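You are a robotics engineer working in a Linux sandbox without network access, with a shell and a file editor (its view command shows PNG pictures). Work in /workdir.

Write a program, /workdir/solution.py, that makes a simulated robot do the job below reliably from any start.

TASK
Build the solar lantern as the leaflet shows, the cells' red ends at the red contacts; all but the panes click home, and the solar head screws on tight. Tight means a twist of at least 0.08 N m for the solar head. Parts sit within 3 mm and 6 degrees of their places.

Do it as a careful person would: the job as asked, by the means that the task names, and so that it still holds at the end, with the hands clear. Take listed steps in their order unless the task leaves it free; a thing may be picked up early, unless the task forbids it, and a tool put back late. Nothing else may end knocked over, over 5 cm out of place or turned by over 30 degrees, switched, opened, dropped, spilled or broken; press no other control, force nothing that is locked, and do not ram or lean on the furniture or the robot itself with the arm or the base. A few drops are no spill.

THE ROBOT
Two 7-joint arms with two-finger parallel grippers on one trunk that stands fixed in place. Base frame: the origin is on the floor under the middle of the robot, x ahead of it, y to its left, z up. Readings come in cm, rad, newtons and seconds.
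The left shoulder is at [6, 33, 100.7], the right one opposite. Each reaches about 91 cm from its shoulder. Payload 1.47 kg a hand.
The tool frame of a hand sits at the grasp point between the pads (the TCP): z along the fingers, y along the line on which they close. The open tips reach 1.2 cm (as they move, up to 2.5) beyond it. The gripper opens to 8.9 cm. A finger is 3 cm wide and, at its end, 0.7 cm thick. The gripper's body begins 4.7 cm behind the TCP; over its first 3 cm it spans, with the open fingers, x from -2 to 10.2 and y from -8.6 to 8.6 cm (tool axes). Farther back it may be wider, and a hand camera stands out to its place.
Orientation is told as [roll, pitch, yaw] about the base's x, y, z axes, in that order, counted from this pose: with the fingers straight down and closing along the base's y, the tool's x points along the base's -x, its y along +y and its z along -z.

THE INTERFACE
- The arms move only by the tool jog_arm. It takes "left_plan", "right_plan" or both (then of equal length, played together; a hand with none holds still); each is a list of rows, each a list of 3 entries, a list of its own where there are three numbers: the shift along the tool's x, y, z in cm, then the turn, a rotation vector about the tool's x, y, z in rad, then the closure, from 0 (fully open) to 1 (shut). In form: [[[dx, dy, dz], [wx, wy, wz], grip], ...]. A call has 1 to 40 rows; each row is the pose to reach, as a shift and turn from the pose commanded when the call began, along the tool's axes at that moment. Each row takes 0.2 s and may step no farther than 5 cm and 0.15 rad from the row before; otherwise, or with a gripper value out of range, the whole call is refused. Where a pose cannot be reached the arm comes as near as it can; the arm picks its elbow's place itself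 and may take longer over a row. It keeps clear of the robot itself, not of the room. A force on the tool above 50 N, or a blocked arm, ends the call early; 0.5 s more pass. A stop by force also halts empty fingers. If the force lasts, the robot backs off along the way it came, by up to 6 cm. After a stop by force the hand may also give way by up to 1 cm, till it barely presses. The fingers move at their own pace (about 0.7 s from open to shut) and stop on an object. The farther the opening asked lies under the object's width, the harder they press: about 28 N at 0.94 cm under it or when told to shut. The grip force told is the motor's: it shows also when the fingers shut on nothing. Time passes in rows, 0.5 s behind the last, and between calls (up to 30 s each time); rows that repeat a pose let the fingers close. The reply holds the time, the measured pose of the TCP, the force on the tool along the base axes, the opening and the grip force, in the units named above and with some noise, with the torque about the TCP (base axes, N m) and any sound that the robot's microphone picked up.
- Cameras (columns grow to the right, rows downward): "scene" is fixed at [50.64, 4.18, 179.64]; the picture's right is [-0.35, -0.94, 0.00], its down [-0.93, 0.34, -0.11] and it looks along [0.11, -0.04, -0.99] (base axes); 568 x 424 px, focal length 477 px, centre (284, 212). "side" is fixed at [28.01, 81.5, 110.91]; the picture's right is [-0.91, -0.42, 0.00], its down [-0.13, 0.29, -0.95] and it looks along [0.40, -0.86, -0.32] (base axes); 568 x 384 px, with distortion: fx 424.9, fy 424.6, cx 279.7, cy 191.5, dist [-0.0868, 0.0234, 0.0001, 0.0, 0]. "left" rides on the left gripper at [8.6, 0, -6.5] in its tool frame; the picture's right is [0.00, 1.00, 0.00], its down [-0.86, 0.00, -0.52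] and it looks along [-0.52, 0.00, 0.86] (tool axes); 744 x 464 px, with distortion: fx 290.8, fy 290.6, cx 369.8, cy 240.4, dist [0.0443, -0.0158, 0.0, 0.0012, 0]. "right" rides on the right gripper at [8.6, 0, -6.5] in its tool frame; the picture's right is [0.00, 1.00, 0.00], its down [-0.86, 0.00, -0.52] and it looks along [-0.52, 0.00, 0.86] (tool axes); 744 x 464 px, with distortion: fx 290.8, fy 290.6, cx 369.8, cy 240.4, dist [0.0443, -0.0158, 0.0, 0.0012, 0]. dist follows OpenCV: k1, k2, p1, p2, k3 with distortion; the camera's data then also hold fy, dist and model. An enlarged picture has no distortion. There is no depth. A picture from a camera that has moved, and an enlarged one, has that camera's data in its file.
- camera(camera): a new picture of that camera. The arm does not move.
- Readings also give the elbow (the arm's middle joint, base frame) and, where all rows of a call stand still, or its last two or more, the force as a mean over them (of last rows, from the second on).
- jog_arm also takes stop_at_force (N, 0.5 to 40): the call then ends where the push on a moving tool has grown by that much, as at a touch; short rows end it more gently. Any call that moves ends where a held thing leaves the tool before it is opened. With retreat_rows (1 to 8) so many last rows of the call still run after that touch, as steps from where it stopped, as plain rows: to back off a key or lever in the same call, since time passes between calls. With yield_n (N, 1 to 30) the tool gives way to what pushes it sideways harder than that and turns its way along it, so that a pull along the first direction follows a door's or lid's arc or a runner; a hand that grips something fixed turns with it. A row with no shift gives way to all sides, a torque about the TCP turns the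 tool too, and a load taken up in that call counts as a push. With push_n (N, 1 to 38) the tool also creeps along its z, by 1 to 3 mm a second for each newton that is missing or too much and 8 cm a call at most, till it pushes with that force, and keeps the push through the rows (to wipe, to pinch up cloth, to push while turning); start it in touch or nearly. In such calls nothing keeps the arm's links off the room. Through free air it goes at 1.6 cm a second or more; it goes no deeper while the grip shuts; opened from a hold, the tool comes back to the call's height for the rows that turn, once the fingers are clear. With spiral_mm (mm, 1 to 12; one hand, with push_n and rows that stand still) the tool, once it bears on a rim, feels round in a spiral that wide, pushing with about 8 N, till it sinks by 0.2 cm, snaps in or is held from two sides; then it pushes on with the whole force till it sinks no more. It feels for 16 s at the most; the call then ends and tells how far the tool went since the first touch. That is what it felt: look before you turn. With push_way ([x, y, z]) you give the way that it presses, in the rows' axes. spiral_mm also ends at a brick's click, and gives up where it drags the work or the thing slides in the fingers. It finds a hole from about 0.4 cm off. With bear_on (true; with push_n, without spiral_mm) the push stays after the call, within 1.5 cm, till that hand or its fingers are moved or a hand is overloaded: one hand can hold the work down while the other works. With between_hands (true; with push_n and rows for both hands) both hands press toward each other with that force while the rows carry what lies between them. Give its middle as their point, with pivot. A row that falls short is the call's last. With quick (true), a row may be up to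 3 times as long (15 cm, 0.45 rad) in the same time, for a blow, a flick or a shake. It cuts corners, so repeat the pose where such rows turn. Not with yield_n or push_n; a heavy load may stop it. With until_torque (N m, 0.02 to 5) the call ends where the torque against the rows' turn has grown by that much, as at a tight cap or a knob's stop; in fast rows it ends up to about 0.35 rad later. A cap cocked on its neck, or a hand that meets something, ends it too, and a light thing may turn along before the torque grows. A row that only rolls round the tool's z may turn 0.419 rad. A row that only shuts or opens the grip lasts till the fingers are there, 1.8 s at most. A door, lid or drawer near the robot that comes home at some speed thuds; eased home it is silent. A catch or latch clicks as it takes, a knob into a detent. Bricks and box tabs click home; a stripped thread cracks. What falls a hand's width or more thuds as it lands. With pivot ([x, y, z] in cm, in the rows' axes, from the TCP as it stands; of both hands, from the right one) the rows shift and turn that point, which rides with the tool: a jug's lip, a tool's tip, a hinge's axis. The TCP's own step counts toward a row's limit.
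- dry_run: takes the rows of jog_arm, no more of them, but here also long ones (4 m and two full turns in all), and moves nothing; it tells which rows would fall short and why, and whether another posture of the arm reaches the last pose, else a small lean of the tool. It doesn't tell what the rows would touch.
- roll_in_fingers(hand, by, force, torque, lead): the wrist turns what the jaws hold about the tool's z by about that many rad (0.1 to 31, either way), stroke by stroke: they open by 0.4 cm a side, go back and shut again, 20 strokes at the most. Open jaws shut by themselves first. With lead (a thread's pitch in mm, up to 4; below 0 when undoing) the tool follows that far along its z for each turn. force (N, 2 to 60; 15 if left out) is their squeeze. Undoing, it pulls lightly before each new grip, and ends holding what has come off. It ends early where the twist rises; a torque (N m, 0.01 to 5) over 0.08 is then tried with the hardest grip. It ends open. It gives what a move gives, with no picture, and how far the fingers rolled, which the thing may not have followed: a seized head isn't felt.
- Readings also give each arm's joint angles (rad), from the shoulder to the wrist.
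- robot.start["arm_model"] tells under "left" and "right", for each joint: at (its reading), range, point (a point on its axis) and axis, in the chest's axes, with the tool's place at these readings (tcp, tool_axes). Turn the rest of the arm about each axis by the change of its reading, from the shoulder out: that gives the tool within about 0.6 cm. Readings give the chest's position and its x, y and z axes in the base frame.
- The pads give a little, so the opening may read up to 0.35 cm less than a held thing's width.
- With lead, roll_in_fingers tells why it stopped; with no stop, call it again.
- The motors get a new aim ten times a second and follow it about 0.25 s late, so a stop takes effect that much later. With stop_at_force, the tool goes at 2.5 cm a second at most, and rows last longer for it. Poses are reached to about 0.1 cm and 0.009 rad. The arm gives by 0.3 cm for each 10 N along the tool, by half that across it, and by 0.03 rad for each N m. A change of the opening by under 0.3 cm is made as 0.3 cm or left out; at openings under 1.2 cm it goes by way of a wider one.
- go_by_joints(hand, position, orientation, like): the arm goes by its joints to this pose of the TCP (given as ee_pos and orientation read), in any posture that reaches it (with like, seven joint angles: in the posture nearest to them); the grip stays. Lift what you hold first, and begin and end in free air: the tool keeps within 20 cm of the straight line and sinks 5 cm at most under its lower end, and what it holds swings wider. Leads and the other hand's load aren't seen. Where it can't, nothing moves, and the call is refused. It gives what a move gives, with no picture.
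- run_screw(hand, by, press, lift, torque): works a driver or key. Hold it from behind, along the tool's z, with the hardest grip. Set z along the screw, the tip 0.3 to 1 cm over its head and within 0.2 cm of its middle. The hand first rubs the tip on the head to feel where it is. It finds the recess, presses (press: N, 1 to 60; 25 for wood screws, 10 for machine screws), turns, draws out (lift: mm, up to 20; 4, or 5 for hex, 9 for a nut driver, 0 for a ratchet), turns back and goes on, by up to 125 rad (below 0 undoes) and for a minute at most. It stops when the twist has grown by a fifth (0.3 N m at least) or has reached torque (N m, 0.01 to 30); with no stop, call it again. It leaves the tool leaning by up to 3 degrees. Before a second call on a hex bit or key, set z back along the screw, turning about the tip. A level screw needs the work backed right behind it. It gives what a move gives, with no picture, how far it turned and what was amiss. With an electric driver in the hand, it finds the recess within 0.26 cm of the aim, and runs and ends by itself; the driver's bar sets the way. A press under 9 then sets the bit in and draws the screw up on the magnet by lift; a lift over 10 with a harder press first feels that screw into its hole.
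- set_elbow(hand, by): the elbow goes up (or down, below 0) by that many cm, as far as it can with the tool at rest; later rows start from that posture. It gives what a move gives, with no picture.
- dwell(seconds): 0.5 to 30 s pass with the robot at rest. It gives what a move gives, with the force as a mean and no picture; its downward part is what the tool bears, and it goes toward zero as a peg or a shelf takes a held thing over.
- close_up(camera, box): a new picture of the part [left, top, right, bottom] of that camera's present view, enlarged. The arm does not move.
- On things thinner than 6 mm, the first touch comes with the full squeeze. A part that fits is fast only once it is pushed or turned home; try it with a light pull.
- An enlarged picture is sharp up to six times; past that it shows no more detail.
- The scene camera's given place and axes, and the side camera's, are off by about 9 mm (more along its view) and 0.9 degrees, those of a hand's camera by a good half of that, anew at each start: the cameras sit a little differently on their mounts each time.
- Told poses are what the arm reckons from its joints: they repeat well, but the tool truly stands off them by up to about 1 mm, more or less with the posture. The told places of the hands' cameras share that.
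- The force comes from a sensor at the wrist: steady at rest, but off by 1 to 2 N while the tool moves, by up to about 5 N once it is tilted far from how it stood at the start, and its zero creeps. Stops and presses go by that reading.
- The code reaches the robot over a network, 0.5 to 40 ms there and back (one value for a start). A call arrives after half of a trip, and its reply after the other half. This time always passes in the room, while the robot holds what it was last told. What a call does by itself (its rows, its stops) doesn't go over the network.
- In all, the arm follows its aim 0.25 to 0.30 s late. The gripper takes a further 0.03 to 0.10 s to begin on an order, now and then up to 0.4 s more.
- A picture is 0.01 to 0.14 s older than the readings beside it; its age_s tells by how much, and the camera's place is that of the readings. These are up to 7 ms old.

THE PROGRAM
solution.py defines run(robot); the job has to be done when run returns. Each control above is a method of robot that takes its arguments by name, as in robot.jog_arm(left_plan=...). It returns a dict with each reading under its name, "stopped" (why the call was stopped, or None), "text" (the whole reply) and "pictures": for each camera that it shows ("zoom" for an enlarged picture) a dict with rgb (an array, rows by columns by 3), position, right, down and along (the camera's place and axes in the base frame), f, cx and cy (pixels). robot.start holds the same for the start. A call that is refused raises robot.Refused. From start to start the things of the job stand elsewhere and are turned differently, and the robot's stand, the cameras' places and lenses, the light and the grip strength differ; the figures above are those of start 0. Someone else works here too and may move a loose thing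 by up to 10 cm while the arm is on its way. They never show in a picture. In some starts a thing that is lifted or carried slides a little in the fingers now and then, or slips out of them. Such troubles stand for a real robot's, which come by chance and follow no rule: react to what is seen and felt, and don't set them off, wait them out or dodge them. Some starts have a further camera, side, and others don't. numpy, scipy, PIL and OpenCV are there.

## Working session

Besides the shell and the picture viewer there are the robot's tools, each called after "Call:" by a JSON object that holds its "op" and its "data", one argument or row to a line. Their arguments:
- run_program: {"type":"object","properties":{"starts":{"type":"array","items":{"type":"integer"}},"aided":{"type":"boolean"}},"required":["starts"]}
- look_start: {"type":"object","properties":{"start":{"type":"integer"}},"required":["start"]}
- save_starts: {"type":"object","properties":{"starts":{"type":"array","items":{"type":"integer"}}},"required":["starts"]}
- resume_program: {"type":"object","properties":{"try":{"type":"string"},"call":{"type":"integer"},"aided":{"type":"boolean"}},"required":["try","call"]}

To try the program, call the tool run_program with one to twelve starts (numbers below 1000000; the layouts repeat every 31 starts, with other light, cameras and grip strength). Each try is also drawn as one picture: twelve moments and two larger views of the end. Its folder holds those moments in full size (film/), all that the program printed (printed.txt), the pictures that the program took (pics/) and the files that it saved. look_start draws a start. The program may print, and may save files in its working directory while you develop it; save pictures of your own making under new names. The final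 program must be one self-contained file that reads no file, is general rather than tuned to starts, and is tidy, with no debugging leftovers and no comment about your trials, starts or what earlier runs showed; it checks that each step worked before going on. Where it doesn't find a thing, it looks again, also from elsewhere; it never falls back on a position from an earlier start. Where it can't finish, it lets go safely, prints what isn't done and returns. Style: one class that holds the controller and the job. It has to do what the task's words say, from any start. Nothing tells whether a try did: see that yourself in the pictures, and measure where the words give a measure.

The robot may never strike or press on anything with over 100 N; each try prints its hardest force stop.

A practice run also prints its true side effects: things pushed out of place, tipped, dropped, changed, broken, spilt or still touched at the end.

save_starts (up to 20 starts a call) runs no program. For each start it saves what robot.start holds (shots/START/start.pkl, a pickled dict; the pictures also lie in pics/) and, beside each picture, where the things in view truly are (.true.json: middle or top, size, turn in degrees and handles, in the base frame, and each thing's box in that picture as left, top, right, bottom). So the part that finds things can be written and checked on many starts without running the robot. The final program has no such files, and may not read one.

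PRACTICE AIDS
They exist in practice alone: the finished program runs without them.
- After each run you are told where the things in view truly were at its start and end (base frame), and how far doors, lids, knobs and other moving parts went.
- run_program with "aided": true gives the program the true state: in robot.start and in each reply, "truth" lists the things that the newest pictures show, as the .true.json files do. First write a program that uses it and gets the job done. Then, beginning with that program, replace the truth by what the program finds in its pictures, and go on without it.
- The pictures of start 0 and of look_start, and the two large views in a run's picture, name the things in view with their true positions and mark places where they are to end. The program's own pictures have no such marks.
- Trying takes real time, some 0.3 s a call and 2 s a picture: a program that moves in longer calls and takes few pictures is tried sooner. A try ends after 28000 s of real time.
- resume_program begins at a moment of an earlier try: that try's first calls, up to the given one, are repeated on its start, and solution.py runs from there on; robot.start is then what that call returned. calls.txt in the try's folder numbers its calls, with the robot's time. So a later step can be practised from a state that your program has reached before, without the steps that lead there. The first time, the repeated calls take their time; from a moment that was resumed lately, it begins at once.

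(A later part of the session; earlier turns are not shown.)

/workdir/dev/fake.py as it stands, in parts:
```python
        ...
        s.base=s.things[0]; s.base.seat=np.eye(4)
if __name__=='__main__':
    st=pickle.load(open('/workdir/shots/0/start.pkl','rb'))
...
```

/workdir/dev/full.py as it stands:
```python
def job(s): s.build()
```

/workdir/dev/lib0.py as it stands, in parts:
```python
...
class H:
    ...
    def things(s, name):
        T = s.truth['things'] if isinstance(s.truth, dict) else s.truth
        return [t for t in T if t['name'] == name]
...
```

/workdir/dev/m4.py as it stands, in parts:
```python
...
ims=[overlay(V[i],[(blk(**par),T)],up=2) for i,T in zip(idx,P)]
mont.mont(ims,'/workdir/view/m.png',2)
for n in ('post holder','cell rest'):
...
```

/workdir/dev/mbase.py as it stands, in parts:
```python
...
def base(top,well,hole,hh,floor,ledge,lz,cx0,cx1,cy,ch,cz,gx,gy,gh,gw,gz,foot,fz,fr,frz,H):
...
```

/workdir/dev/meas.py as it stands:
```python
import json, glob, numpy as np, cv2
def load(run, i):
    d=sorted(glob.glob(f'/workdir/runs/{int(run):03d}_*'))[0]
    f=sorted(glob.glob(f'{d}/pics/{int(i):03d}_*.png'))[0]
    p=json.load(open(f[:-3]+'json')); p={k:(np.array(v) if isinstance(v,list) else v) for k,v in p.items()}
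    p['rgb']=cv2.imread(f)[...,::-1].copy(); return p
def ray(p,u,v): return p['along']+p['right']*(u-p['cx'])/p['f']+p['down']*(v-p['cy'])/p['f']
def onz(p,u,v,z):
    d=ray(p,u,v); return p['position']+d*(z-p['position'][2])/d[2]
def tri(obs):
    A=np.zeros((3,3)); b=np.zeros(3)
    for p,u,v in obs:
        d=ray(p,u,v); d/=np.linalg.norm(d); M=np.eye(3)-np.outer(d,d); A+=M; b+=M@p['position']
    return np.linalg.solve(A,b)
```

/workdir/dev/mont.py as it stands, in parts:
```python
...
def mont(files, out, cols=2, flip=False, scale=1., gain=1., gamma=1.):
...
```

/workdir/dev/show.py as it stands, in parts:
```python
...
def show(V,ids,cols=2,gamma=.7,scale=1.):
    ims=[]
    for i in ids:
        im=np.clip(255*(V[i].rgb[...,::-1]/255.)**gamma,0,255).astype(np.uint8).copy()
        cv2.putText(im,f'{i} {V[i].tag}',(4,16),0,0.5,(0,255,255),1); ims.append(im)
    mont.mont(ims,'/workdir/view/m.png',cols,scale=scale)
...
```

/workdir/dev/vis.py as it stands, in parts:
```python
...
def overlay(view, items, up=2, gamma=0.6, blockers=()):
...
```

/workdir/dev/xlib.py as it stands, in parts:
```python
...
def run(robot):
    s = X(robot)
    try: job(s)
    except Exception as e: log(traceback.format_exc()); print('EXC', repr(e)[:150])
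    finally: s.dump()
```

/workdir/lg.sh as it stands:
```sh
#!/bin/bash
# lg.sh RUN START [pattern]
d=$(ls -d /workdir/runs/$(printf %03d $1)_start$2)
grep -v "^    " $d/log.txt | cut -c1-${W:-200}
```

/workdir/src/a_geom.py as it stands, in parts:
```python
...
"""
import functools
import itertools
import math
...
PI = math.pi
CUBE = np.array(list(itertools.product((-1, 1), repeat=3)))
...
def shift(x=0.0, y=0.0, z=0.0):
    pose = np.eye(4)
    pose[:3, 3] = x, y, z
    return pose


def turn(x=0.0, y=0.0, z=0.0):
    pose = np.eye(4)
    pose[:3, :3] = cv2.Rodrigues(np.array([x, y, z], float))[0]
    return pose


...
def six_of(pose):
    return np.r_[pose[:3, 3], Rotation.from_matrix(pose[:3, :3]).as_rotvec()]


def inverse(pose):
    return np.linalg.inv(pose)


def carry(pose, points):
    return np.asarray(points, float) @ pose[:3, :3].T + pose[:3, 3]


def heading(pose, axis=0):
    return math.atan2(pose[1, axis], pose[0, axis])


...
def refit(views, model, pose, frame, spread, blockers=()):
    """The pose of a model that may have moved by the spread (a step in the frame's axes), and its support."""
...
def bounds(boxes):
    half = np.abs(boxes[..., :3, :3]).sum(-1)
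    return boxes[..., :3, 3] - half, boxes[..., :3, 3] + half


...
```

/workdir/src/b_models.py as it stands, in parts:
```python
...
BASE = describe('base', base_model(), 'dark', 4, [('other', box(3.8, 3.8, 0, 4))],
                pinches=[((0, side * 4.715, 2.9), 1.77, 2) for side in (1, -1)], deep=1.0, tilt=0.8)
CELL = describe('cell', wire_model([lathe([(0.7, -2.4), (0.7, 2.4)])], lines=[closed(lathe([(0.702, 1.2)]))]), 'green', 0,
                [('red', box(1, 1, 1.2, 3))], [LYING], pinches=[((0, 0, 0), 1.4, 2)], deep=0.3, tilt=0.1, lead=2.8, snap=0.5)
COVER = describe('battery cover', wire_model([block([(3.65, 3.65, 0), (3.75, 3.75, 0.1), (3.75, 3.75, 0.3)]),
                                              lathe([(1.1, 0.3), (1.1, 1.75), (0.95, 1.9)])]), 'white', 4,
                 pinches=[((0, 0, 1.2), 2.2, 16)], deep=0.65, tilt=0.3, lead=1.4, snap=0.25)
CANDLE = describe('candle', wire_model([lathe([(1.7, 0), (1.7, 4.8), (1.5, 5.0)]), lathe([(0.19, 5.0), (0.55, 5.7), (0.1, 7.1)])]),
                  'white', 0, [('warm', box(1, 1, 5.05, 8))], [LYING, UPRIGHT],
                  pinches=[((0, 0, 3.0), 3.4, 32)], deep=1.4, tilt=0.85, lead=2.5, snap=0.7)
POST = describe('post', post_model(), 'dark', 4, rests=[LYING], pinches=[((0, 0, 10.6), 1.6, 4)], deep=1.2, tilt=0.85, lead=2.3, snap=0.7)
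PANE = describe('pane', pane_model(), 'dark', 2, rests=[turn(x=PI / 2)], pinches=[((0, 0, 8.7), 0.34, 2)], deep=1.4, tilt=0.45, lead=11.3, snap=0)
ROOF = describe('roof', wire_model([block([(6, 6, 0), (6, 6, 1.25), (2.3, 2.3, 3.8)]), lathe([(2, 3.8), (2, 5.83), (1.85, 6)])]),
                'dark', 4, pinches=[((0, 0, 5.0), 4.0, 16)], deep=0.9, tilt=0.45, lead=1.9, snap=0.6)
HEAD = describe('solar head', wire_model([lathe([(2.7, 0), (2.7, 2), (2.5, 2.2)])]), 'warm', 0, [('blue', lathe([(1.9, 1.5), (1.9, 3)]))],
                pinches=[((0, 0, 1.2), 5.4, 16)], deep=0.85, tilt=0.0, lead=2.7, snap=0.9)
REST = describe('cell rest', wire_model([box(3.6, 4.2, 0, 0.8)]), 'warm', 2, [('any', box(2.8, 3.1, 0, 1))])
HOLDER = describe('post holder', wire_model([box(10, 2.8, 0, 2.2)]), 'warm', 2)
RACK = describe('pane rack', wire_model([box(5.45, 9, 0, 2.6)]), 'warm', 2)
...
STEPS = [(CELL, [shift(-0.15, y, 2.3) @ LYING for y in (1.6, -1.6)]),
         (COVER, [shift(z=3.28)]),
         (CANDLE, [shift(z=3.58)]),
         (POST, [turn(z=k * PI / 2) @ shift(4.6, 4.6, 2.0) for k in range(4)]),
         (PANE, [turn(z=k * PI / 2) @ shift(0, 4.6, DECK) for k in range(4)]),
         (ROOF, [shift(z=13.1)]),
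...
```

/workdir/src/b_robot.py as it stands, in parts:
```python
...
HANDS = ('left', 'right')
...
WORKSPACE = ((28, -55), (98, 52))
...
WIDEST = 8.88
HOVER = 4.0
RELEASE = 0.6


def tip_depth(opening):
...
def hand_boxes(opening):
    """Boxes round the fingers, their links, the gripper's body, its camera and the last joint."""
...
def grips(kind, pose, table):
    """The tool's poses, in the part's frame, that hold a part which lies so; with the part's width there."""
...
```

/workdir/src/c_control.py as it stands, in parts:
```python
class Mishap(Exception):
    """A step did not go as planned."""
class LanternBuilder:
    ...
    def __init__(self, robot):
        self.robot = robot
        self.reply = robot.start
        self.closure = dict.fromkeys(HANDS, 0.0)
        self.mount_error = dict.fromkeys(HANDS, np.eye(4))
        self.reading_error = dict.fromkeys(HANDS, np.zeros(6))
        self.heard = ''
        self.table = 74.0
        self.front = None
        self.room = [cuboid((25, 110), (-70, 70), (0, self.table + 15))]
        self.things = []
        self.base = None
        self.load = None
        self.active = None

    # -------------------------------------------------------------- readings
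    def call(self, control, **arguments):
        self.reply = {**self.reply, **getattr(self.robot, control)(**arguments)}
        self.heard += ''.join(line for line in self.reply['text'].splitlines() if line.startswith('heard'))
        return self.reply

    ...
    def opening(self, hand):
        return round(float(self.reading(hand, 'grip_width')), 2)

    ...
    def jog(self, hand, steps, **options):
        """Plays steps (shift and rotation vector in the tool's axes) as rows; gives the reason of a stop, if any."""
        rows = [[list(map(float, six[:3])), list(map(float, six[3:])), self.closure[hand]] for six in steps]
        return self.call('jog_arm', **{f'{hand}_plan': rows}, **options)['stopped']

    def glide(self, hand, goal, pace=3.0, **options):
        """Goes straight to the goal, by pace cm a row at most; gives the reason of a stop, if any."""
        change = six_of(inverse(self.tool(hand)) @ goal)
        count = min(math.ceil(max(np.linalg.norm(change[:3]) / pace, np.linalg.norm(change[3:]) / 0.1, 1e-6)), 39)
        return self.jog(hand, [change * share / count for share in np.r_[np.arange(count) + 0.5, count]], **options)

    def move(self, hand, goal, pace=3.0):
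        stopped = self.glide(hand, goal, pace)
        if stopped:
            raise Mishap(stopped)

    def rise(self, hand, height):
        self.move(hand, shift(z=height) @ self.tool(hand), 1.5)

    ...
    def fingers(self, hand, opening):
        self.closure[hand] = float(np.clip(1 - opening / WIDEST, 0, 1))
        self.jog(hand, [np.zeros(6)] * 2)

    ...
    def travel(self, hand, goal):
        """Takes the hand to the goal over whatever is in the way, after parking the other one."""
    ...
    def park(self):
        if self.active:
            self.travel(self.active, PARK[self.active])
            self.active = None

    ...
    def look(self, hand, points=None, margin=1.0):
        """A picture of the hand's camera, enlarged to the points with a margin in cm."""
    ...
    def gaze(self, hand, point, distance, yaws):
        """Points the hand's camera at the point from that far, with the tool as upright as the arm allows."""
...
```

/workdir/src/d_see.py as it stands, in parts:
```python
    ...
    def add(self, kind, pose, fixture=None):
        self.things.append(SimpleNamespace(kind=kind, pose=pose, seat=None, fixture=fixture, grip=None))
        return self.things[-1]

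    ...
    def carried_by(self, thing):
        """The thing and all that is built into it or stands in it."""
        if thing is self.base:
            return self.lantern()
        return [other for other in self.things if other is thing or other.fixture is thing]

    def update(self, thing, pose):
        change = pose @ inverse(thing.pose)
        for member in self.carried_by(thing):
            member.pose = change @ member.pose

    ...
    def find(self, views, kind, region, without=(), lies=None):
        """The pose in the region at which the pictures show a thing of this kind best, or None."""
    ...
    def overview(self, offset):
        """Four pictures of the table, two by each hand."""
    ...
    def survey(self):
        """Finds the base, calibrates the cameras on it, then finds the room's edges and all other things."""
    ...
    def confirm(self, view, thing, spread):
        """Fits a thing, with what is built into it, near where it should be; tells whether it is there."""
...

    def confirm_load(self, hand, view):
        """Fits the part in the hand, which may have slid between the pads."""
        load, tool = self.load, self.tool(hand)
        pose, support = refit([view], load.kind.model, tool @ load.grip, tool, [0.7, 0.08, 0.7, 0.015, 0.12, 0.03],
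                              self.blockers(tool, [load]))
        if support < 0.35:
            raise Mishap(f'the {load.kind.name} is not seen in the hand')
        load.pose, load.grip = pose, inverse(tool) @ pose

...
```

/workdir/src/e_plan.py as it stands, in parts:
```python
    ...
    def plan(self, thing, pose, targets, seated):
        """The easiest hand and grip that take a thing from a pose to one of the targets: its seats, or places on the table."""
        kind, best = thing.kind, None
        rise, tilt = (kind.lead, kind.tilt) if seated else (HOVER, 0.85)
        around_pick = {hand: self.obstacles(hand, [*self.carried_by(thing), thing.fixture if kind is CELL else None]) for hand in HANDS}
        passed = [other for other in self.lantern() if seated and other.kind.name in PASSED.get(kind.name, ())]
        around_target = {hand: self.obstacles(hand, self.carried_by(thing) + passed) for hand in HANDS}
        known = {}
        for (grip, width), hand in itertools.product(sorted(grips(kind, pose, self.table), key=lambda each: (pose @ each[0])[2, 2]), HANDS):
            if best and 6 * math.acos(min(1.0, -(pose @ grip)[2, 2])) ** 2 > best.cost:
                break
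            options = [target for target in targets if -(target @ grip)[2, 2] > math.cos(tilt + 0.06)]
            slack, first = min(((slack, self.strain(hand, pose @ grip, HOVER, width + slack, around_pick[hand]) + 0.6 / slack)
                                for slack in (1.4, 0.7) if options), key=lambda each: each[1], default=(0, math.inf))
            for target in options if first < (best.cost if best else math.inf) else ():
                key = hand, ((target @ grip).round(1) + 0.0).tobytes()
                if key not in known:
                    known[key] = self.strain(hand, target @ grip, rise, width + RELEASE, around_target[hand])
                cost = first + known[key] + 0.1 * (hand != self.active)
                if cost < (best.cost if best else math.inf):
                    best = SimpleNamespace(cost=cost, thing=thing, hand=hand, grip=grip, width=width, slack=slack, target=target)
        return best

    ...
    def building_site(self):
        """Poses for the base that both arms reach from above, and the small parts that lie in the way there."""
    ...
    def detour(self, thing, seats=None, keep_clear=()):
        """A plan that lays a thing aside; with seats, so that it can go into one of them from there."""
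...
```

```bash
cd /workdir && cat src/b_search.py
```

```text
# ------------------------------------------------------------------ finding things by their colours

COLOURS = ('dark', 'white', 'warm', 'red', 'green', 'blue')


def ramp(values, low, high):
    return np.clip((values - low) / (high - low), 0, 1)


def sample(view, layers, points):
    """The layers' values at points in the base frame, and whether the picture shows these points."""
    columns, rows = np.moveaxis(np.rint(project(view, points)[0]).astype(int), -1, 0)
    height, width = view.open.shape
    shown = (columns >= 0) & (columns < width) & (rows >= 0) & (rows < height)
    columns, rows = columns * shown, rows * shown
    return layers[rows, columns], shown & view.open[rows, columns]


def colour_layers(view, table):
    """How much each pixel has of each of the COLOURS, measured against the grey of the table."""
    red, green, blue = np.moveaxis(np.log(view.image + 4), 2, 0)
    tints = np.dstack([(red + green + blue) / 3, red - blue, green - (red + blue) / 2])
    values, shown = sample(view, tints, np.mgrid[45:75, -45:50, 0:1].reshape(3, -1).T + (0, 0, table))
    level, warm, green = np.moveaxis(tints - np.median(values[shown] if shown.sum() > 100 else tints.reshape(-1, 3), axis=0), 2, 0)
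    grey = 1 - ramp(np.abs(warm) + np.abs(green), 0.2, 0.4)
    return np.dstack([ramp(-level, 0.2, 0.55) * grey, ramp(level, -0.1, 0.4) * grey, ramp(warm, 0.2, 0.5), ramp(warm / 2 - green, 0.25, 0.6),
                      ramp(green - np.abs(warm) / 2, 0.1, 0.4), ramp(-warm, 0.08, 0.28)])


def make_view(picture, hand, told, mount_error, opening, table):
    """A picture with its camera's pose, its colours, and what the fingers hide of it."""
    tool, fingers = told @ inverse(MOUNT), finger_solids(opening, 0.08)
    view = SimpleNamespace(hand=hand, told=told, pose=told @ mount_error, focal=picture['f'], centre=np.array([picture['cx'], picture['cy']]),
                           image=cv2.GaussianBlur(picture['rgb'].astype(np.float32), (0, 0), 0.7),
                           blockers=[([planes_of(solid) for solid in fingers], tool)])
    mask = np.ones(view.image.shape[:2], np.uint8)
    for solid in fingers:
        cv2.fillConvexPoly(mask, cv2.convexHull(project(view, carry(tool, solid))[0].round().astype(np.int32)), 0)
    view.open = ndimage.minimum_filter(mask, 9) > 0
    view.colours = colour_layers(view, table)
    return view


def resting(kind, rest):
    """The pose of a thing that lies so on z = 0, its middle over the origin."""
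    corners = carry(rest, kind.model.corners)
    low, high = corners.min(0), corners.max(0)
    return shift(*-(low + high)[:2] / 2, -low[2]) @ rest


def probes(kind, lie):
    """Points on top of a thing that lies so, and round it, with the weights of the colours expected there."""
    corners = carry(lie, kind.model.corners)
    pitch = max(np.ptp(corners, axis=0).max() / 45, 0.15)
    low, high = corners.min(0) - (5 * pitch, 5 * pitch, 0), corners.max(0) + (5 * pitch, 5 * pitch, 0)
    grid = np.stack(np.meshgrid(*(np.arange(a + pitch / 2, b, pitch) for a, b in zip(low, high)), indexing='ij'), -1)
    full = inside(kind.model.solids, carry(inverse(lie), grid.reshape(-1, 3)), pitch / 4).reshape(grid.shape[:3])
    covered = full.any(2)
    distance, nearest = ndimage.distance_transform_edt(~covered, return_indices=True)
    top = grid[:, :, 0].copy()
    top[..., 2] = np.where(full, grid[..., 2], 0).max(2)[tuple(nearest)]
    names = np.where(covered, kind.colour, np.where((distance > 2.5) & (distance < 4.5), 'other', 'any')).astype(object)
    for colour, planes in kind.marks:
        names[covered & inside([planes], carry(inverse(lie), top.reshape(-1, 3))).reshape(covered.shape)] = colour
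    colours = sorted(set(names.ravel()) - {'any', 'other'})
    turns = colours + [kind.colour] * (2 - len(colours)) + ['other'] * 2
    random = np.random.default_rng(0)
    points = np.stack([random.choice(top[names == name], 24) for name in turns], 1).reshape(-1, 3)
    weights = [np.equal(COLOURS, kind.colour) * -1.0 if name == 'other' else np.equal(COLOURS, name) for name in turns]
    return points, np.tile(weights, (24, 1)).astype(np.float32) / 48


def likeness(views, points, weights):
    """How well the colours at the points (last axes: point, coordinate) are those that the weights expect."""
    total, count = 0.0, 0
    for view in views:
        values, shown = sample(view, view.colours, points)
        total, count = total + (values * weights).sum(-1) * shown, count + shown
    return (total / np.maximum(count, 1)).sum(-1)


def likely_poses(views, kind, lie, region, taken, count=3):
    """The poses in a region (two corners), outside the boxes taken, at which the colours are most like the thing's."""
    points, weights = probes(kind, lie)
    width, length = np.sort(np.ptp(carry(lie, kind.model.corners), axis=0)[:2])
    pitch = float(np.clip(width / 6, 0.5, 2.0))
    period = 2 * PI / (kind.turns or 12) if abs(lie[2, 2]) > 0.9 else 2 * PI
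    spots = np.mgrid[region[0][0]:region[1][0]:pitch, region[0][1]:region[1][1]:pitch].reshape(2, -1).T
    spots = spots[distance_from(taken, spots) > 0]
    yaws = np.arange(0, period, min(2 * pitch / length, 0.3))
    trials = np.c_[np.repeat(spots, len(yaws), axis=0), np.tile(yaws, len(spots))].astype(np.float32)
    scores = np.zeros(len(trials))
    for chunk in np.split(np.arange(len(points)), [4, 12, 28, 56]):
        flat = (trials[:, :1] + 1j * trials[:, 1:2]) + np.exp(1j * trials[:, 2:]) * (points[chunk, 0] + 1j * points[chunk, 1])
        scores += likeness(views, np.dstack([flat.real, flat.imag, np.broadcast_to(points[chunk, 2], flat.shape)]), weights[chunk])
        best = np.argsort(-scores)[:max(len(trials) // 6, 2000)]
        trials, scores = trials[best], scores[best]
    poses = []
    while len(trials) and len(poses) < count:
        poses.append(shift(*trials[0, :2]) @ turn(z=trials[0, 2]) @ lie)
        trials = trials[np.linalg.norm(trials[:, :2] - trials[0, :2], axis=1) > max(width / 2, 2.0)]
    return poses


def straight_edge(views, frame, reach, length):
    """The frame moved along its x, by reach at most, and turned a little, onto an edge that is darker on its -x side."""
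    offsets, slopes, along = np.meshgrid(np.arange(0, reach, 0.3), np.linspace(-0.1, 0.1, 11), np.linspace(-length, length, 30) / 2,
                                         indexing='ij')
    total, count = 0.0, 0
    for view in views:
        logs = np.log(view.image.mean(2) + 4)
        (outer, first), (inner, second) = (
            sample(view, logs, carry(frame, np.stack([offsets + slopes * along + side, along, 0 * along], -1))) for side in (-0.5, 0.5))
        total, count = total + (inner - outer) * (first & second), count + (first & second)
    contrast = np.clip(total / np.maximum(count, 1), -0.1, 0.3).mean(2)
    best = np.unravel_index(ndimage.gaussian_filter(contrast, 1).argmax(), contrast.shape)
    return frame @ shift(offsets[best][0]) @ turn(z=-slopes[best][0])


def leaflet_foot(views, table):
    """The middle of the leaflet's lower edge, x pointing away from the robot: blank paper with two dark pictures rises behind it."""
    blank = np.array([-19.5, -17.5, -15.5, -5, -3, 3, 4.5, 16, 18, 19.5])
    marks = ([(1.2, y, 2.1, 'white', 1) for y in blank] + [(2.5, y, 4.3, 'white', 1) for y in blank] +
             [(x, y, 0, 'white', -1) for x in (-1, -2.5) for y in blank] +
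             [(x, side * y, x * 1.73, 'dark', 1) for x in (1.4, 2.6) for y in (8.8, 11.8) for side in (1, -1)])
    poses = [shift(x, y, table) @ turn(z=yaw) for x in np.arange(60, 106) for y in range(-26, 27, 2) for yaw in np.arange(-0.4, 0.41, 0.05)]
    points = np.array([(*mark[:3], 1) for mark in marks]) @ np.array(poses).transpose(0, 2, 1)
    weights = np.array([np.equal(COLOURS, colour) * sign for *_, colour, sign in marks])
    return poses[likeness(views, points[..., :3], weights).argmax()]


def room_boxes(views, table):
    """Boxes round the wall that runs along the table's right edge and round the leaflet, which leans back."""
    edge = straight_edge([view for view in views if view.hand == 'right'], shift(65, -68, table) @ turn(z=PI / 2), 28, 35)
    return [edge @ cuboid((-20, -0.3), (-80, 80), (-70, 90)),
            leaflet_foot(views, table) @ shift(-1.5) @ turn(y=PI / 6) @ cuboid((0, 6), (-22.5, 22.5), (0, 32))]


def toward_contacts(view, pose):
    """The base's pose, turned by quarters till its x points to the red contacts."""
    contacts = [(x, side * y, 2.8) for x in (2.7, 3.0, 3.3) for y in (1.1, 1.4, 1.8, 2.1) for side in (1, -1)]
    weights = np.tile(np.equal(COLOURS, 'red'), (len(contacts), 1))
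    return max((pose @ turn(z=k * PI / 2) for k in range(4)), key=lambda turned: likeness([view], carry(turned, contacts), weights))
```

```bash
cd /workdir && cat > src/f_job.py <<'E'

    # -------------------------------------------------------------- handling

    def outline(self, *things):
        return np.vstack([carry(thing.pose @ thing.kind.box, CUBE) for thing in things])

    def pick(self, plan):
        hand, thing = plan.hand, plan.thing
        if thing is self.load:
            return
        expected = thing.pose
        self.fingers(hand, plan.width + plan.slack)
        self.travel(hand, shift(z=HOVER) @ thing.pose @ plan.grip)
        lean = 0.05 if thing.kind in (POST, PANE) else 0.002
        if not self.confirm(self.look(hand, self.outline(thing), 1.5), thing, [0.8, 0.8, 0.04, lean, lean, 0.15]):
            self.lost = thing
        if self.lost or np.linalg.norm((thing.pose - expected)[:3, 3]) > 1.2:
            raise Mishap(f'the {thing.kind.name} has been moved')
        goal = thing.pose @ plan.grip
        self.move(hand, shift(z=HOVER - 0.8) @ goal)
        self.glide(hand, goal, 0.5, stop_at_force=5)
        if self.tool(hand)[2, 3] > goal[2, 3] + 0.3:
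            raise Mishap(f'the fingers met something over the {thing.kind.name}')
        self.fingers(hand, 0)
        if abs(self.opening(hand) - plan.width + 0.15) > 0.35:
            self.fingers(hand, max(plan.width + plan.slack, self.opening(hand) + RELEASE))
            raise Mishap(f'the {thing.kind.name} is not between the pads')
        self.load, thing.grip, thing.width, thing.fixture = thing, inverse(plan.grip), plan.width, None
        self.rise(hand, HOVER)

    def let_go(self, hand):
        thing = self.load
        self.update(thing, self.tool(hand) @ thing.grip)
        self.fingers(hand, thing.width + RELEASE)
        self.load = None
        tips = bounds(self.tool(hand) @ hand_boxes(thing.width))[0][:, 2].min()
        self.rise(hand, max(HOVER, self.outline(thing)[:, 2].max() + 1 - tips))

    def set_down(self, plan):
        hand, thing = plan.hand, plan.thing
        self.travel(hand, shift(z=HOVER) @ plan.target @ inverse(thing.grip))
        self.confirm_load(hand)
        goal = plan.target @ inverse(thing.grip)
        self.move(hand, shift(z=1.5) @ goal)
        self.glide(hand, shift(z=-0.4) @ goal, 0.2, stop_at_force=3)
        self.let_go(hand)
        self.update(thing, plan.target)
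        if not self.confirm(self.look(hand, self.outline(thing), 1.5), thing, [0.8, 0.8, 0.1, 0.005, 0.005, 0.15]):
            self.lost = thing
            raise Mishap(f'the {thing.kind.name} does not lie where it was put')

    def align(self, hand, seat):
        """Brings the part right over its seat, by pictures that show both; gives the tool's pose with the part seated."""
        thing = self.load
        for _ in range(4):
            view = self.confirm_load(hand, self.base)
            if not self.confirm(view, self.base, [0.6, 0.6, 0.08, 0.003, 0.003, 0.06]):
                self.lost = self.base
                raise Mishap('the lantern is not where it was')
            target = self.base.pose @ seat
            if not thing.kind.turns:
                target = target @ turn(z=heading(inverse(target) @ thing.pose))
            goal = target @ inverse(thing.grip)
            error = six_of(inverse(shift(z=thing.kind.lead) @ target) @ thing.pose)
            self.note(f'align {thing.kind.name}', error)
            if np.linalg.norm((target - thing.pose)[:2, 3]) < 0.08 and np.linalg.norm(error[3:]) < 0.02:
                break
            self.move(hand, shift(z=thing.kind.lead) @ goal)
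        return goal

    def press(self, hand, force, **options):
        down = self.tool(hand)[2, :3] * -1
        return self.jog(hand, [np.zeros(6)] * 6, push_n=force, push_way=down.tolist(), **options)

    def lower(self, hand, goal, feel):
        """Lowers the part till it bears, feeling round for the way in if asked; tells whether it has entered its seat."""
        kind = self.load.kind
        self.glide(hand, shift(z=goal[2, 3] - 0.2 - self.tool(hand)[2, 3]) @ self.tool(hand), 0.3, stop_at_force=4)
        self.note(f'touch {kind.name}', (self.tool(hand) - goal)[:3, 3])
        if feel and self.tool(hand)[2, 3] > goal[2, 3] + kind.snap + 0.25:
            self.press(hand, 8, spiral_mm=3)
            self.note(f'spiral {kind.name}', (self.tool(hand) - goal)[:3, 3])
        return self.tool(hand)[2, 3] < goal[2, 3] + kind.snap + 0.25

    def click_home(self, hand):
        """Pushes ever harder till the part is heard to click; tells whether it did."""
        for force in (12, 20, 30):
            if 'snap' not in self.heard:
                self.press(hand, force)
                self.note('press', force, self.tool(hand)[:3, 3], self.heard)
        return 'snap' in self.heard

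    def screw_tight(self, hand):
        """Turns the head on till the twist is well over what counts as tight; tells whether it got there."""
        for _ in range(3):
            reply = self.call('roll_in_fingers', hand=hand, by=20, lead=4, torque=0.15, force=30)
            self.closure[hand] = 1 - self.opening(hand) / WIDEST
            if 'rose to the torque' in reply['text']:
                return True
        return False

    def insert(self, plan):
        hand, thing, kind = plan.hand, plan.thing, plan.thing.kind
        seat = inverse(self.base.pose) @ plan.target
        self.travel(hand, shift(z=kind.lead) @ plan.target @ inverse(thing.grip))
        for attempt in range(4):
            goal = self.align(hand, seat)
            self.heard = ''
            if self.lower(hand, goal, attempt > 0 and kind is not PANE):
                if kind is PANE or (self.screw_tight if kind is HEAD else self.click_home)(hand):
                    break
            self.rise(hand, goal[2, 3] + kind.lead - self.tool(hand)[2, 3])
        else:
            raise Mishap(f'the {kind.name} does not go in')
        self.let_go(hand)
        view = self.look(hand, self.outline(thing, self.base), 0.8)
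        self.confirm(view, self.base, [0.6, 0.6, 0.08, 0.003, 0.003, 0.06])
        thing.pose = self.base.pose @ seat
        seen = self.confirm(view, thing, [0.3, 0.3, 0.4, 0.02, 0.02, 0.03])
        self.note(f'placed {kind.name}', seen, six_of(inverse(self.base.pose @ seat) @ thing.pose))
        thing.seat, thing.pose = seat, self.base.pose @ seat

    # -------------------------------------------------------------- the job

    def carry_out(self, plan):
        self.pick(plan)
        self.set_down(plan)

    def prepare_site(self):
        if self.load and self.load is not self.base:
            self.carry_out(self.detour(self.load))
        poses, in_the_way = self.building_site()
        for thing in in_the_way:
            self.carry_out(self.detour(thing, keep_clear=[poses[0] @ BASE.box]))
        if poses:
            plan = self.plan(self.base, self.base.pose, poses, False)
            if plan is None:
                raise Mishap('the base is out of reach')
            self.carry_out(plan)

    def fit_part(self, kind, seat):
        loose = [self.load] if self.load else [thing for thing in self.things if thing.kind is kind and thing.seat is None]
        loose.sort(key=lambda thing: -thing.pose[1, 3])
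        seats = self.seats(kind, seat)
        plan = next((plan for thing in loose if (plan := self.plan(thing, thing.pose, seats, True))), None)
        if plan is None:
            self.carry_out(self.detour(loose[0], seats))
            plan = self.plan(loose[0], loose[0].pose, seats, True)
        if plan is None:
            raise Mishap(f'the {kind.name} cannot be taken to its place')
        self.pick(plan)
        self.insert(plan)

    def recover(self):
        """After a mishap: lifts the hand clear, sees whether it still holds its part, and finds what has gone astray."""
        hand = self.active
        if hand:
            self.rise(hand, 3)
        if self.load:
            with contextlib.suppress(Mishap):
                self.confirm_load(hand)
        if self.lost:
            self.seek(hand, self.lost)
            self.lost = None

    def persist(self, action, *arguments):
        """Does a step of the job, recovering from mishaps and beginning it anew a few times."""
        for attempt in range(ATTEMPTS):
            try:
                if attempt:
                    self.recover()
                return action(*arguments)
            except Mishap as mishap:
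                self.note('MISHAP', self.reply['clock'], mishap)
                if attempt == ATTEMPTS - 1:
                    raise

    def note(self, *a): pass

    def build(self):
        self.survey()
        self.persist(self.prepare_site)
        for kind, seats in STEPS:
            for seat in sorted(seats, key=lambda seat: -(self.base.pose @ seat)[0, 3]):
                self.persist(self.fit_part, kind, seat)
        self.park()
E
python - <<'E'
def rep(p,a,b):
    s=open(p).read(); assert a in s,(p,a); open(p,'w').write(s.replace(a,b))
rep('src/a_geom.py','import functools\n','import contextlib\nimport functools\n')
rep('src/b_robot.py','RELEASE = 0.6\n','RELEASE = 0.6\nATTEMPTS = 6\n')
rep('src/c_control.py',"        self.load = None\n        self.active","        self.load = None\n        self.lost = None\n        self.active")
rep('src/d_see.py',"fixture=fixture, grip=None)","fixture=fixture, grip=None, width=None)")
s=open('src/d_see.py').read()
i=s.index("    def confirm_load")
s=s[:i]+'''    def confirm_load(self, hand, *others):
        """Looks at the part in the hand, which may have slid between the pads or left them; gives the picture."""
        load = self.load
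        self.update(load, self.tool(hand) @ load.grip)
        view, tool = self.look(hand, self.outline(load, *others), 1.2), self.tool(hand)
        blockers = self.blockers(tool, self.carried_by(load))
        pose, support = refit([view], load.kind.model, tool @ load.grip, tool, [0.7, 0.08, 0.7, 0.015, 0.12, 0.03], blockers)
        if support < 0.35 or self.opening(hand) < load.width - 0.6:
            self.load, self.lost = None, load
            raise Mishap(f'the {load.kind.name} has left the hand')
        self.update(load, pose)
        load.grip = inverse(tool) @ pose
        return view

    def seek(self, hand, thing):
        """Finds a thing that is not where it should be: near there first, then all over the table."""
        point = np.r_[thing.pose[:2, 3], self.table]
        for attempt in range(5):
            views = self.overview(12 * (attempt - 3)) if attempt > 2 else []
            if attempt < 3 and self.gaze(hand, point, 36, [(PI, 2.2, -2.2), (1.2, 2.0, 0.6), (-1.2, -2.0, -0.6)][attempt]):
                views = [self.look(hand)]
            region = WORKSPACE if attempt > 2 else (point[:2] - 20, point[:2] + 20)
            pose = self.find(views, thing.kind, region, self.carried_by(thing)) if views else None
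            self.note('seek', thing.kind.name, attempt, pose if pose is None else six_of(pose))
            if pose is not None:
                if thing is self.base:
                    pose = pose @ turn(z=PI / 2 * round(heading(inverse(pose) @ thing.pose) / (PI / 2)))
                thing.fixture = None
                self.update(thing, pose)
                return
        raise Mishap(f'the {thing.kind.name} is not to be seen')
'''
open('src/d_see.py','w').write(s)
rep('src/e_plan.py',"""        for (grip, width), hand in itertools.product(sorted(grips(kind, pose, self.table), key=lambda each: (pose @ each[0])[2, 2]), HANDS):
""","""        held = thing is self.load and pose is thing.pose
        choices = [(inverse(thing.grip), thing.width)] if held else sorted(grips(kind, pose, self.table), key=lambda each: (pose @ each[0])[2, 2])
        for (grip, width), hand in itertools.product(choices, [self.active] if held else HANDS):
""")
rep('src/e_plan.py',"""            slack, first = min(((slack,""","""            slack, first = (0, 0) if held else min(((slack,""")
E
./mk.sh dev/full.py; python -c "import solution"
```

```text
(no output)
```

Call:
{"op": "run_program", "data": {
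  "starts": [37,34],
  "aided": true
}}

```text
start 37: the program ran to its end; ended at 252 s after 94 calls; force stops 0; side effects: none; picture: runs/018_start37/film.png
truly, at the start (base frame, cm): lantern base middle [65.2, -7.7, 75.8], turned -4.0 degrees; lantern pane middle [66.2, -22.9, 79.6], turned 11.0 degrees; lantern pane middle [67.1, -27.2, 79.6], turned 11.0 degrees; lantern pane middle [67.9, -31.5, 79.6], turned 11.0 degrees; lantern pane middle [68.7, -35.9, 79.6], turned 11.0 degrees; rechargeable cell middle [50.3, 18.8, 75.2], turned -85.0 degrees; rechargeable cell middle [54.5, 19.1, 75.2], turned -85.0 degrees; battery cover middle [47.0, 5.0, 74.9], turned -77.0 degrees; electric candle middle [65.7, 14.2, 75.7], turned -95.0 degrees; corner post middle [46.3, -19.5, 80.6], turned -74.0 degrees; corner post middle [47.6, -24.2, 80.6], turned -74.0 degrees; corner post middle [48.9, -28.8, 80.6], turned -74.0 degrees; corner post middle [50.3, -33.4, 80.6], turned -74.0 degrees; lantern roof middle [68.2, 29.8, 77.0], turned 73.0 degrees; solar head middle [49.2, 31.8, 75.1], turned 111.0 degrees; post holder middle [48.3, -26.5, 75.1], turned -74.0 degrees
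truly, at the end (base frame, cm): lantern base middle [58.0, -5.7, 75.8], turned 0.0 degrees; lantern pane middle [66.2, -22.9, 79.6], turned 11.0 degrees; lantern pane middle [67.1, -27.2, 79.6], turned 11.0 degrees; lantern pane middle [67.9, -31.5, 79.6], turned 11.0 degrees; lantern pane middle [68.7, -35.9, 79.6], turned 11.0 degrees; rechargeable cell middle [64.6, 11.6, 74.7], turned -51.0 degrees; rechargeable cell middle [58.0, -4.1, 76.4], turned 0.0 degrees; battery cover middle [47.0, 5.0, 74.9], turned -77.0 degrees; electric candle middle [65.9, 14.2, 75.7], turned -5.0 degrees; corner post middle [46.3, -19.5, 80.6], turned -74.0 degrees; corner post middle [47.6, -24.2, 80.6], turned -74.0 degrees; corner post middle [48.9, -28.8, 80.6], turned -74.0 degrees; corner post middle [50.3, -33.4, 80.6], turned -74.0 degrees; lantern roof middle [68.2, 29.8, 77.0], turned 73.0 degrees; solar head middle [49.2, 31.8, 75.1], turned 111.0 degrees; post holder middle [48.3, -26.5, 75.1], turned -74.0 degrees
EXC Mishap('the cell lies so that it cannot be taken to its place')

start 34: the program ran to its end; ended at 492 s after 319 calls; force stops 0; side effects: ln pane0 is still touched; picture: runs/018_start34/film.png
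truly, at the start (base frame, cm): lantern base middle [71.9, -3.4, 75.8], turned -128.0 degrees; lantern pane middle [72.2, -23.3, 79.6], turned -15.0 degrees; lantern pane middle [71.0, -27.5, 79.6], turned -15.0 degrees; lantern pane middle [69.9, -31.8, 79.6], turned -15.0 degrees; lantern pane middle [68.8, -36.0, 79.6], turned -15.0 degrees; rechargeable cell middle [52.6, 14.5, 75.2], turned -76.0 degrees; rechargeable cell middle [56.7, 15.5, 75.2], turned -76.0 degrees; battery cover middle [54.3, 4.5, 74.9], turned -93.0 degrees; electric candle middle [56.9, -9.1, 75.7], turned -99.0 degrees; corner post middle [51.4, -22.5, 80.6], turned -84.0 degrees; corner post middle [51.9, -27.3, 80.6], turned -84.0 degrees; corner post middle [52.4, -32.1, 80.6], turned -84.0 degrees; corner post middle [52.9, -36.8, 80.6], turned -84.0 degrees; lantern roof middle [71.6, 14.7, 77.0], turned 19.0 degrees; solar head middle [60.5, 35.0, 75.1], turned 47.0 degrees; cell rest middle [54.6, 15.0, 74.4], turned -76.0 degrees
truly, at the end (base frame, cm): lantern base middle [55.8, -8.0, 75.8], turned -180.0 degrees; lantern pane middle [60.3, -8.4, 105.7], turned 89.0 degrees; lantern pane middle [71.3, -27.7, 79.6], turned -10.0 degrees; lantern pane middle [70.5, -32.0, 79.6], turned -10.0 degrees; lantern pane middle [69.9, -36.5, 79.6], turned -10.0 degrees; rechargeable cell middle [55.8, -6.4, 76.4], turned 180.0 degrees; rechargeable cell middle [55.8, -9.6, 76.4], turned 180.0 degrees; battery cover middle [55.8, -8.0, 78.2], turned -90.0 degrees; electric candle middle [55.8, -8.0, 81.1], turned 101.0 degrees; corner post middle [60.4, -3.3, 82.1], turned -90.0 degrees; corner post middle [60.4, -12.5, 82.1], turned -90.0 degrees; corner post middle [51.2,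 -3.4, 82.1], turned -90.0 degrees; corner post middle [51.2, -12.6, 82.1], turned -90.0 degrees; lantern roof middle [71.6, 14.7, 77.0], turned 19.0 degrees; solar head middle [60.5, 35.0, 75.1], turned 47.0 degrees; cell rest middle [54.7, 15.0, 74.4], turned -76.0 degrees
EXC Mishap('the pane lies so that it cannot be taken to its place')
```

```bash
cd /workdir && grep -A22 "PICK cell" runs/018_start37/log.txt | tail -n 24 | grep -v File| cut -c1-260; echo; W=130 ./lg.sh 18 34 | grep -v File
```

```text
--
PICK cell left call 70 [50.28 18.93 75.27] -> [57.99 -7.38 76.41] cost 1.08
    71 133s jog_ l [57.88 -4.28 81.99] F [ 0.3 -0.4  0.1] w 2.81 j3 -0.01  
    72 134s jog_ l [57.91 -4.29 84.29] F [ 0.1 -0.2 -0.3] w 2.81 j3 -0.01  
    73 137s go_b l [50.27 18.93 84.06] F [ 0.2 -0.2  0.4] w 2.81 j3 0.05  
    74 138s jog_ l [50.27 18.98 81.64] F [-0.1 -0.4  0.3] w 2.81 j3 0.05 {'stop_at_force': 8} 
      fit 20 [ 0.25  0.02  0.03 -0.    0.   -0.  ] 0.8
    76 140s jog_ l [50.35 18.77 80.77] F [-0.1 -0.2  0. ] w 2.81 j3 0.05  
    77 142s jog_ l [50.32 18.73 77.66] F [ 0.2 -0.2  0.2] w 2.81 j3 0.0 {'stop_at_force': 5} 
    78 143s jog_ l [50.32 18.73 77.65] F [ 0.1 -0.2  0.1] w 1.37 j3 0.0  
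    79 144s jog_ l [50.32 18.73 81.67] F [ 0.  -0.5  0. ] w 1.37 j3 0.0  
    80 145s jog_ l [50.32 18.74 84.59] F [ 0.1 -0.4 -0.1] w 1.37 j3 0.01  
    81 147s go_b l [57.78  3.63 85.41] F [ 0.7 -0.1  0. ] w 0.0 j3 -0.01  ['stopped (left hand): the held thing left the tool; the commanded pose is now the measured one']
  MISHAP 147.4 stopped (left hand): the held thing left the tool; the commanded pose is now the measured one
    82 149s jog_ l [57.47  3.53 88.45] F [-0.1 -0.2 -0.1] w 0.0 j3 -0.01  
      fit 21 [-0.04 -0.03 -0.25  0.    0.04 -0.02] 0.22
    84 150s jog_ l [57.46  3.55 91.58] F [ 0.  -0.3  0.5] w 0.0 j3 -0.01  
    85 152s go_b l [ 61.95   0.92 100.77] F [0.  0.1 0.2] w 0.0 j3 -0.01  
      fit 22 [ 0. -0.  0.  0. -0.  0.] 0.0
      fit 22 [-0.  0.  0. -0.  0.  0.] 0.0
      fit 22 [ 0. -0.  0.  0.  0.  0.] 0.0
  seek cell 0 None
    87 155s go_b l [ 53.46   0.2  100.79] F [-0.1 -0.1  0.2] w 0.0 j3 0.05  
      fit 23 [-0.  0.  0.  0.  0.  0.] 0.0

SURVEY 73.92 [ 0.49 -0.13 -0.19 -1.53 -0.3   0.67] [-0.12 -0.23  0.24 -0.41  0.2  -0.53] [('base', array([71.94, -3.43])), ('roof'
PICK candle left call 29 [57.14 -5.49 75.62] -> [58.55 26.   75.62] cost 1.2
PICK base right call 46 [71.94 -3.43 73.92] -> [56.   -8.   73.92] cost 1.2
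PICK cell right call 65 [57.02 15.6  75.12] -> [56.13 -9.63 76.28] cost 1.57
  align cell [ 0.02  0.06  0.07 -0.   -0.05 -0.  ]
  align cell [ 0.06 -0.01  0.    0.01  0.01 -0.  ]
  touch cell [-0.07 -0.    0.97]
  align cell [-0.05 -0.01  0.02  0.01  0.01 -0.  ]
  touch cell [-0.03 -0.01  1.01]
  spiral cell [-0.3  -0.02  0.28]
  press 12 [55.87 -9.56 78.6 ] heard: snap
  placed cell True [-0.07 -0.01  0.11  0.01  0.01  0.  ]
PICK cell right call 89 [52.93 14.61 75.12] -> [56.12 -6.7  76.32] cost 1.24
  align cell [ 0.09  0.03 -0.06  0.   -0.05  0.  ]
  align cell [-0.11 -0.07  0.01 -0.    0.01  0.  ]
  touch cell [0.07 0.07 1.01]
  align cell [-0.01  0.07  0.02  0.    0.01 -0.  ]
  touch cell [0.03 0.03 1.01]
  spiral cell [-0.29 -0.04  0.01]
  placed cell True [-0.22  0.03  0.06  0.   -0.   -0.  ]
PICK battery cover right call 112 [54.13  4.63 73.93] -> [55.82 -8.13 77.3 ] cost 1.63
  align battery cover [-0.33 -0.   -0.06  0.   -0.01 -0.01]
  align battery cover [ 0.   -0.03  0.08  0.    0.01  0.  ]
  touch battery cover [0.06 0.03 0.21]
  press 12 [55.9  -7.9  80.64] 
  press 20 [55.88 -7.91 80.53] heard: snap
  placed battery cover True [ 0.01 -0.    0.06  0.    0.01  0.  ]
PICK candle right call 133 [58.54 26.36 75.64] -> [55.89 -8.04 77.58] cost 9.12
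  align candle [-0.07  0.22  0.08  0.01  0.   -0.  ]
  align candle [-0.02 -0.02  0.06  0.    0.01 -0.  ]
  touch candle [-0.02  0.    0.96]
  align candle [-0.01 -0.02 -0.02 -0.    0.01  0.  ]
  touch candle [-0.01  0.01  0.79]
  press 12 [55.82 -6.75 81.7 ] 
  press 20 [55.82 -6.74 81.34] heard: snap
  placed candle True [-0.05 -0.01  0.06  0.   -0.    0.  ]
PICK post right call 157 [ 51.41 -22.38  74.52] -> [60.52 -3.52 75.93] cost 0.95
  align post [-0.08 -0.1   0.01  0.01 -0.    0.  ]
  align post [ 0.07 -0.05  0.03 -0.   -0.01 -0.  ]
  align post [-0.03  0.01 -0.05  0.    0.   -0.  ]
  touch post [0.06 0.02 0.14]
  press 12 [60.39 -3.36 88.01] 
  press 20 [60.41 -3.35 87.91] heard: snap
  placed post True [ 0.   -0.03  0.04  0.    0.   -0.  ]
PICK post right call 180 [ 51.92 -27.15  74.52] -> [ 60.39 -12.69  76.03] cost 0.8
  align post [ 0.05 -0.03 -0.18 -0.01 -0.   -0.01]
  touch post [-0.06 -0.08  0.05]
  press 12 [ 60.59 -12.52  88.23] 
  press 20 [ 60.71 -12.55  88.1 ] heard: snap
  placed post True [-0.01 -0.03  0.02  0.   -0.   -0.01]
PICK post right call 199 [ 52.44 -31.92  74.53] -> [51.32 -3.43 76.05] cost 0.86
  align post [ 0.   -0.05  0.12 -0.   -0.   -0.  ]
  touch post [ 0.01 -0.01  0.13]
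  press 12 [51.47 -3.38 87.96] 
  press 20 [51.43 -3.42 87.87] heard: snap
  placed post True [ 0.01 -0.    0.04 -0.   -0.   -0.  ]
PICK post right call 218 [ 52.95 -36.7   74.53] -> [ 51.26 -12.67  76.  ] cost 0.68
  align post [-0.02 -0.06  0.01 -0.01 -0.01 -0.01]
  touch post [-0.05 -0.09  0.1 ]
  press 12 [ 51.45 -12.64  87.94] 
  press 20 [ 51.41 -12.6   87.83] heard: snap
  placed post True [-0.    0.01 -0.01 -0.   -0.   -0.01]
PICK pane right call 237 [ 71.81 -22.87  74.42] -> [60.58 -8.08 77.61] cost 1.12
  align pane [-1.92  0.25 -0.2  -0.    0.1   0.01]
  align pane [ 0.04 -0.02  0.06 -0.01 -0.02  0.  ]
  align pane [-1.09  0.1   0.06  0.01  0.05 -0.  ]
  align pane [ 0.48 -0.07  0.39 -0.   -0.08 -0.  ]
  touch pane [ 0.   -0.03 10.38]
  align pane [ 0.58 -0.02  0.12 -0.   -0.04 -0.  ]
  align pane [-0.05 -0.07  0.07 -0.01 -0.   -0.01]
  align pane [ 0.18  0.17 -0.11  0.01 -0.01  0.01]
  align pane [-0.11 -0.15  0.1  -0.01  0.01 -0.01]
  touch pane [ 0.   -0.03 10.71]
  align pane [ 0.03 -0.01 -0.1  -0.01 -0.    0.01]
  touch pane [ 0.05 -0.04 10.68]
  align pane [ 0.09  0.02  0.11 -0.   -0.01  0.01]
  align pane [-0.14 -0.09 -0.01 -0.    0.01 -0.01]
  align pane [ 0.08  0.14 -0.18  0.01 -0.   -0.  ]
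  align pane [ 0.03 -0.06  0.06 -0.   -0.    0.01]
  touch pane [ 0.01 -0.03 10.72]
  MISHAP 449.1 the pane does not go in
PICK pane right call 283 [60.38 -8.02 91.73] -> [60.52 -7.89 77.58] cost 0.92
  align pane [-0.01  0.19  0.13 -0.   -0.    0.  ]
  align pane [ 0.03  0.02 -0.05  0.    0.   -0.  ]
  touch pane [ 0.02 -0.03 10.65]
  align pane [-0.1  -0.02  0.03 -0.    0.01  0.  ]
  align pane [ 0.02 -0.03  0.   -0.   -0.   -0.  ]
  touch pane [ 0.01 -0.   10.69]
  align pane [ 0.16  0.01 -0.09  0.   -0.01 -0.  ]
  align pane [-0.11 -0.03  0.04 -0.    0.01  0.  ]
  align pane [-0.29 -0.02  0.13 -0.    0.02  0.  ]
  align pane [ 0.35  0.02 -0.17  0.   -0.02 -0.  ]
  touch pane [ 0.01  0.06 10.62]
  align pane [-0.43 -0.03 -0.22 -0.    0.05 -0.  ]
  align pane [ 0.49 -0.    0.25  0.   -0.07  0.  ]
  align pane [-0.02  0.02  0.04 -0.   -0.01  0.  ]
  touch pane [ 0.05  0.11 10.76]
  MISHAP 482.9 the pane does not go in
  MISHAP 484.1 the pane lies so that it cannot be taken to its place
  MISHAP 486.7 the pane lies so that it cannot be taken to its place
  MISHAP 489.4 the pane lies so that it cannot be taken to its place
  MISHAP 491.9 the pane lies so that it cannot be taken to its place
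Traceback (most recent call last):
<run_path>.Mishap: the pane lies so that it cannot be taken to its place
```

```bash
cd /workdir && grep -A32 "PICK pane right call 237" runs/018_start34/log.txt | cut -c1-200; cat > dev/ov.py <<'E'
from vis import *
KINDS={k.name:k for k in (BASE,CELL,COVER,CANDLE,POST,PANE,ROOF,HEAD,REST,HOLDER,RACK)}
def ov(run,ids,cols=2,up=1,which=None,gamma=.7):
    V=views(run); d=sorted(glob.glob(f'/workdir/runs/{int(run.split("_")[0]):03d}_start'+run.split('_')[1]))[0]; F=pickle.load(open(d+'/fits.pkl','rb')); ims=[]
    for i in ids:
        items=[(KINDS[w].model,p) for n,w,p,q in F if n==i and w]
        base=[p for n,w,p,q in F if n==i and w=='base']
        if base:
            b0=V[i].things[0][1]
            items+=[(KINDS[n].model,base[-1]@inverse(b0)@p) for n,p,f in V[i].things[1:] if np.linalg.norm((p-b0)[:2,3])<7 and n=='post' and p[2,3]<b0[2,3]+2.2]
        im=overlay(V[i],items,up=up,gamma=gamma); cv2.putText(im,f'{i} {V[i].tag}',(4,16),0,0.5,(0,255,255),1); ims.append(im)
    mont.mont(ims,'/workdir/view/m.png',cols)
if __name__=='__main__': ov(sys.argv[1],[int(a) for a in sys.argv[2:]])
E
```

```text
PICK pane right call 237 [ 71.81 -22.87  74.42] -> [60.58 -8.08 77.61] cost 1.12
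    238 399s jog_ r [ 51.26 -12.7   90.63] F [ 0.2 -0.1 -0.6] w 1.71 j3 0.04  
    239 400s jog_ r [ 51.24 -12.72  93.86] F [ 0.2 -0.3 -0.4] w 1.71 j3 0.04  
    240 402s go_b r [ 71.87 -22.87  93.99] F [ 0.1  0.  -0.2] w 1.71 j3 -0.01  
    241 405s jog_ r [ 71.66 -22.87  88.14] F [ 0.5 -0.1 -0.1] w 1.71 j3 -0.01 {'stop_at_force': 8} 
      fit 51 [ 0.89  0.45 -0.03  0.    0.03  0.09] 0.59
    243 406s jog_ r [ 70.43 -22.9   87.25] F [ 0.1 -0.3 -0.5] w 1.71 j3 -0.0  
    244 408s jog_ r [ 70.52 -23.    84.14] F [ 0.1 -0.2 -0.3] w 1.71 j3 0.0 {'stop_at_force': 5} 
    245 409s jog_ r [ 70.52 -23.    84.13] F [ 0.  -0.3 -0.3] w 0.29 j3 0.0  
    246 411s jog_ r [ 70.52 -23.01  88.06] F [ 0.2 -0.4 -0.8] w 0.29 j3 0.0  
    247 413s jog_ r [ 70.46 -22.95 101.26] F [ 0.4 -0.2 -0.7] w 0.29 j3 0.0  
    248 415s go_b r [ 60.59  -8.01 101.2 ] F [ 0.1 -0.3 -0.9] w 0.29 j3 0.05  
    249 417s jog_ r [60.54 -8.12 98.69] F [ 0.5 -0.2 -0.3] w 0.29 j3 0.05 {'stop_at_force': 8} 
      fit 52 [ 1.19  0.13  0.28  0.    0.1  -0.01] 0.58
      fit 52 [ 0.06 -0.19  0.02  0.    0.   -0.  ] 0.86
  align pane [-1.92  0.25 -0.2  -0.    0.1   0.01]
    251 419s jog_ r [60.35 -9.   99.05] F [ 0.2 -0.4 -0.5] w 0.29 j3 0.03  
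      fit 53 [ 0.16  0.02 -0.08  0.01 -0.02 -0.  ] 0.72
      fit 53 [-0.    0.02 -0.04  0.    0.   -0.  ] 0.87
  align pane [ 0.04 -0.02  0.06 -0.01 -0.02  0.  ]
    253 420s jog_ r [60.24 -9.2  98.98] F [ 0.2 -0.4  0. ] w 0.29 j3 0.03  
      fit 54 [ 0.6  -0.01  0.02 -0.    0.05 -0.  ] 0.73
      fit 54 [ 0.03 -0.01 -0.01  0.   -0.    0.  ] 0.87
  align pane [-1.09  0.1   0.06  0.01  0.05 -0.  ]
    255 422s jog_ r [60.24 -9.73 99.  ] F [ 0.4 -0.3 -0.6] w 0.29 j3 0.02  
      fit 55 [ 0.21 -0.02 -0.56 -0.   -0.08  0.  ] 0.66
      fit 55 [-0.  0.  0.  0.  0.  0.] 0.88
  align pane [ 0.48 -0.07  0.39 -0.   -0.08 -0.  ]
    257 424s jog_ r [ 60.29 -10.03  98.55] F [ 0.  -0.5 -0.7] w 0.29 j3 0.03  
    258 426s jog_ r [ 60.29 -10.04  97.55] F [0.2 0.  0.2] w 0.29 j3 0.04 {'stop_at_force': 4} ['stopped in row 6 (right hand): touch']
  touch pane [ 0.   -0.03 10.38]
    259 427s jog_ r [ 60.25 -10.03  98.54] F [ 0.1 -0.7 -0.3] w 0.29 j3 0.04  
      fit 56 [-0.13  0.01 -0.16 -0.   -0.04 -0.  ] 0.65
```

```bash
cd /workdir/dev && python ov.py 18_34 51 52 55 58
```

```text
(no output)
```

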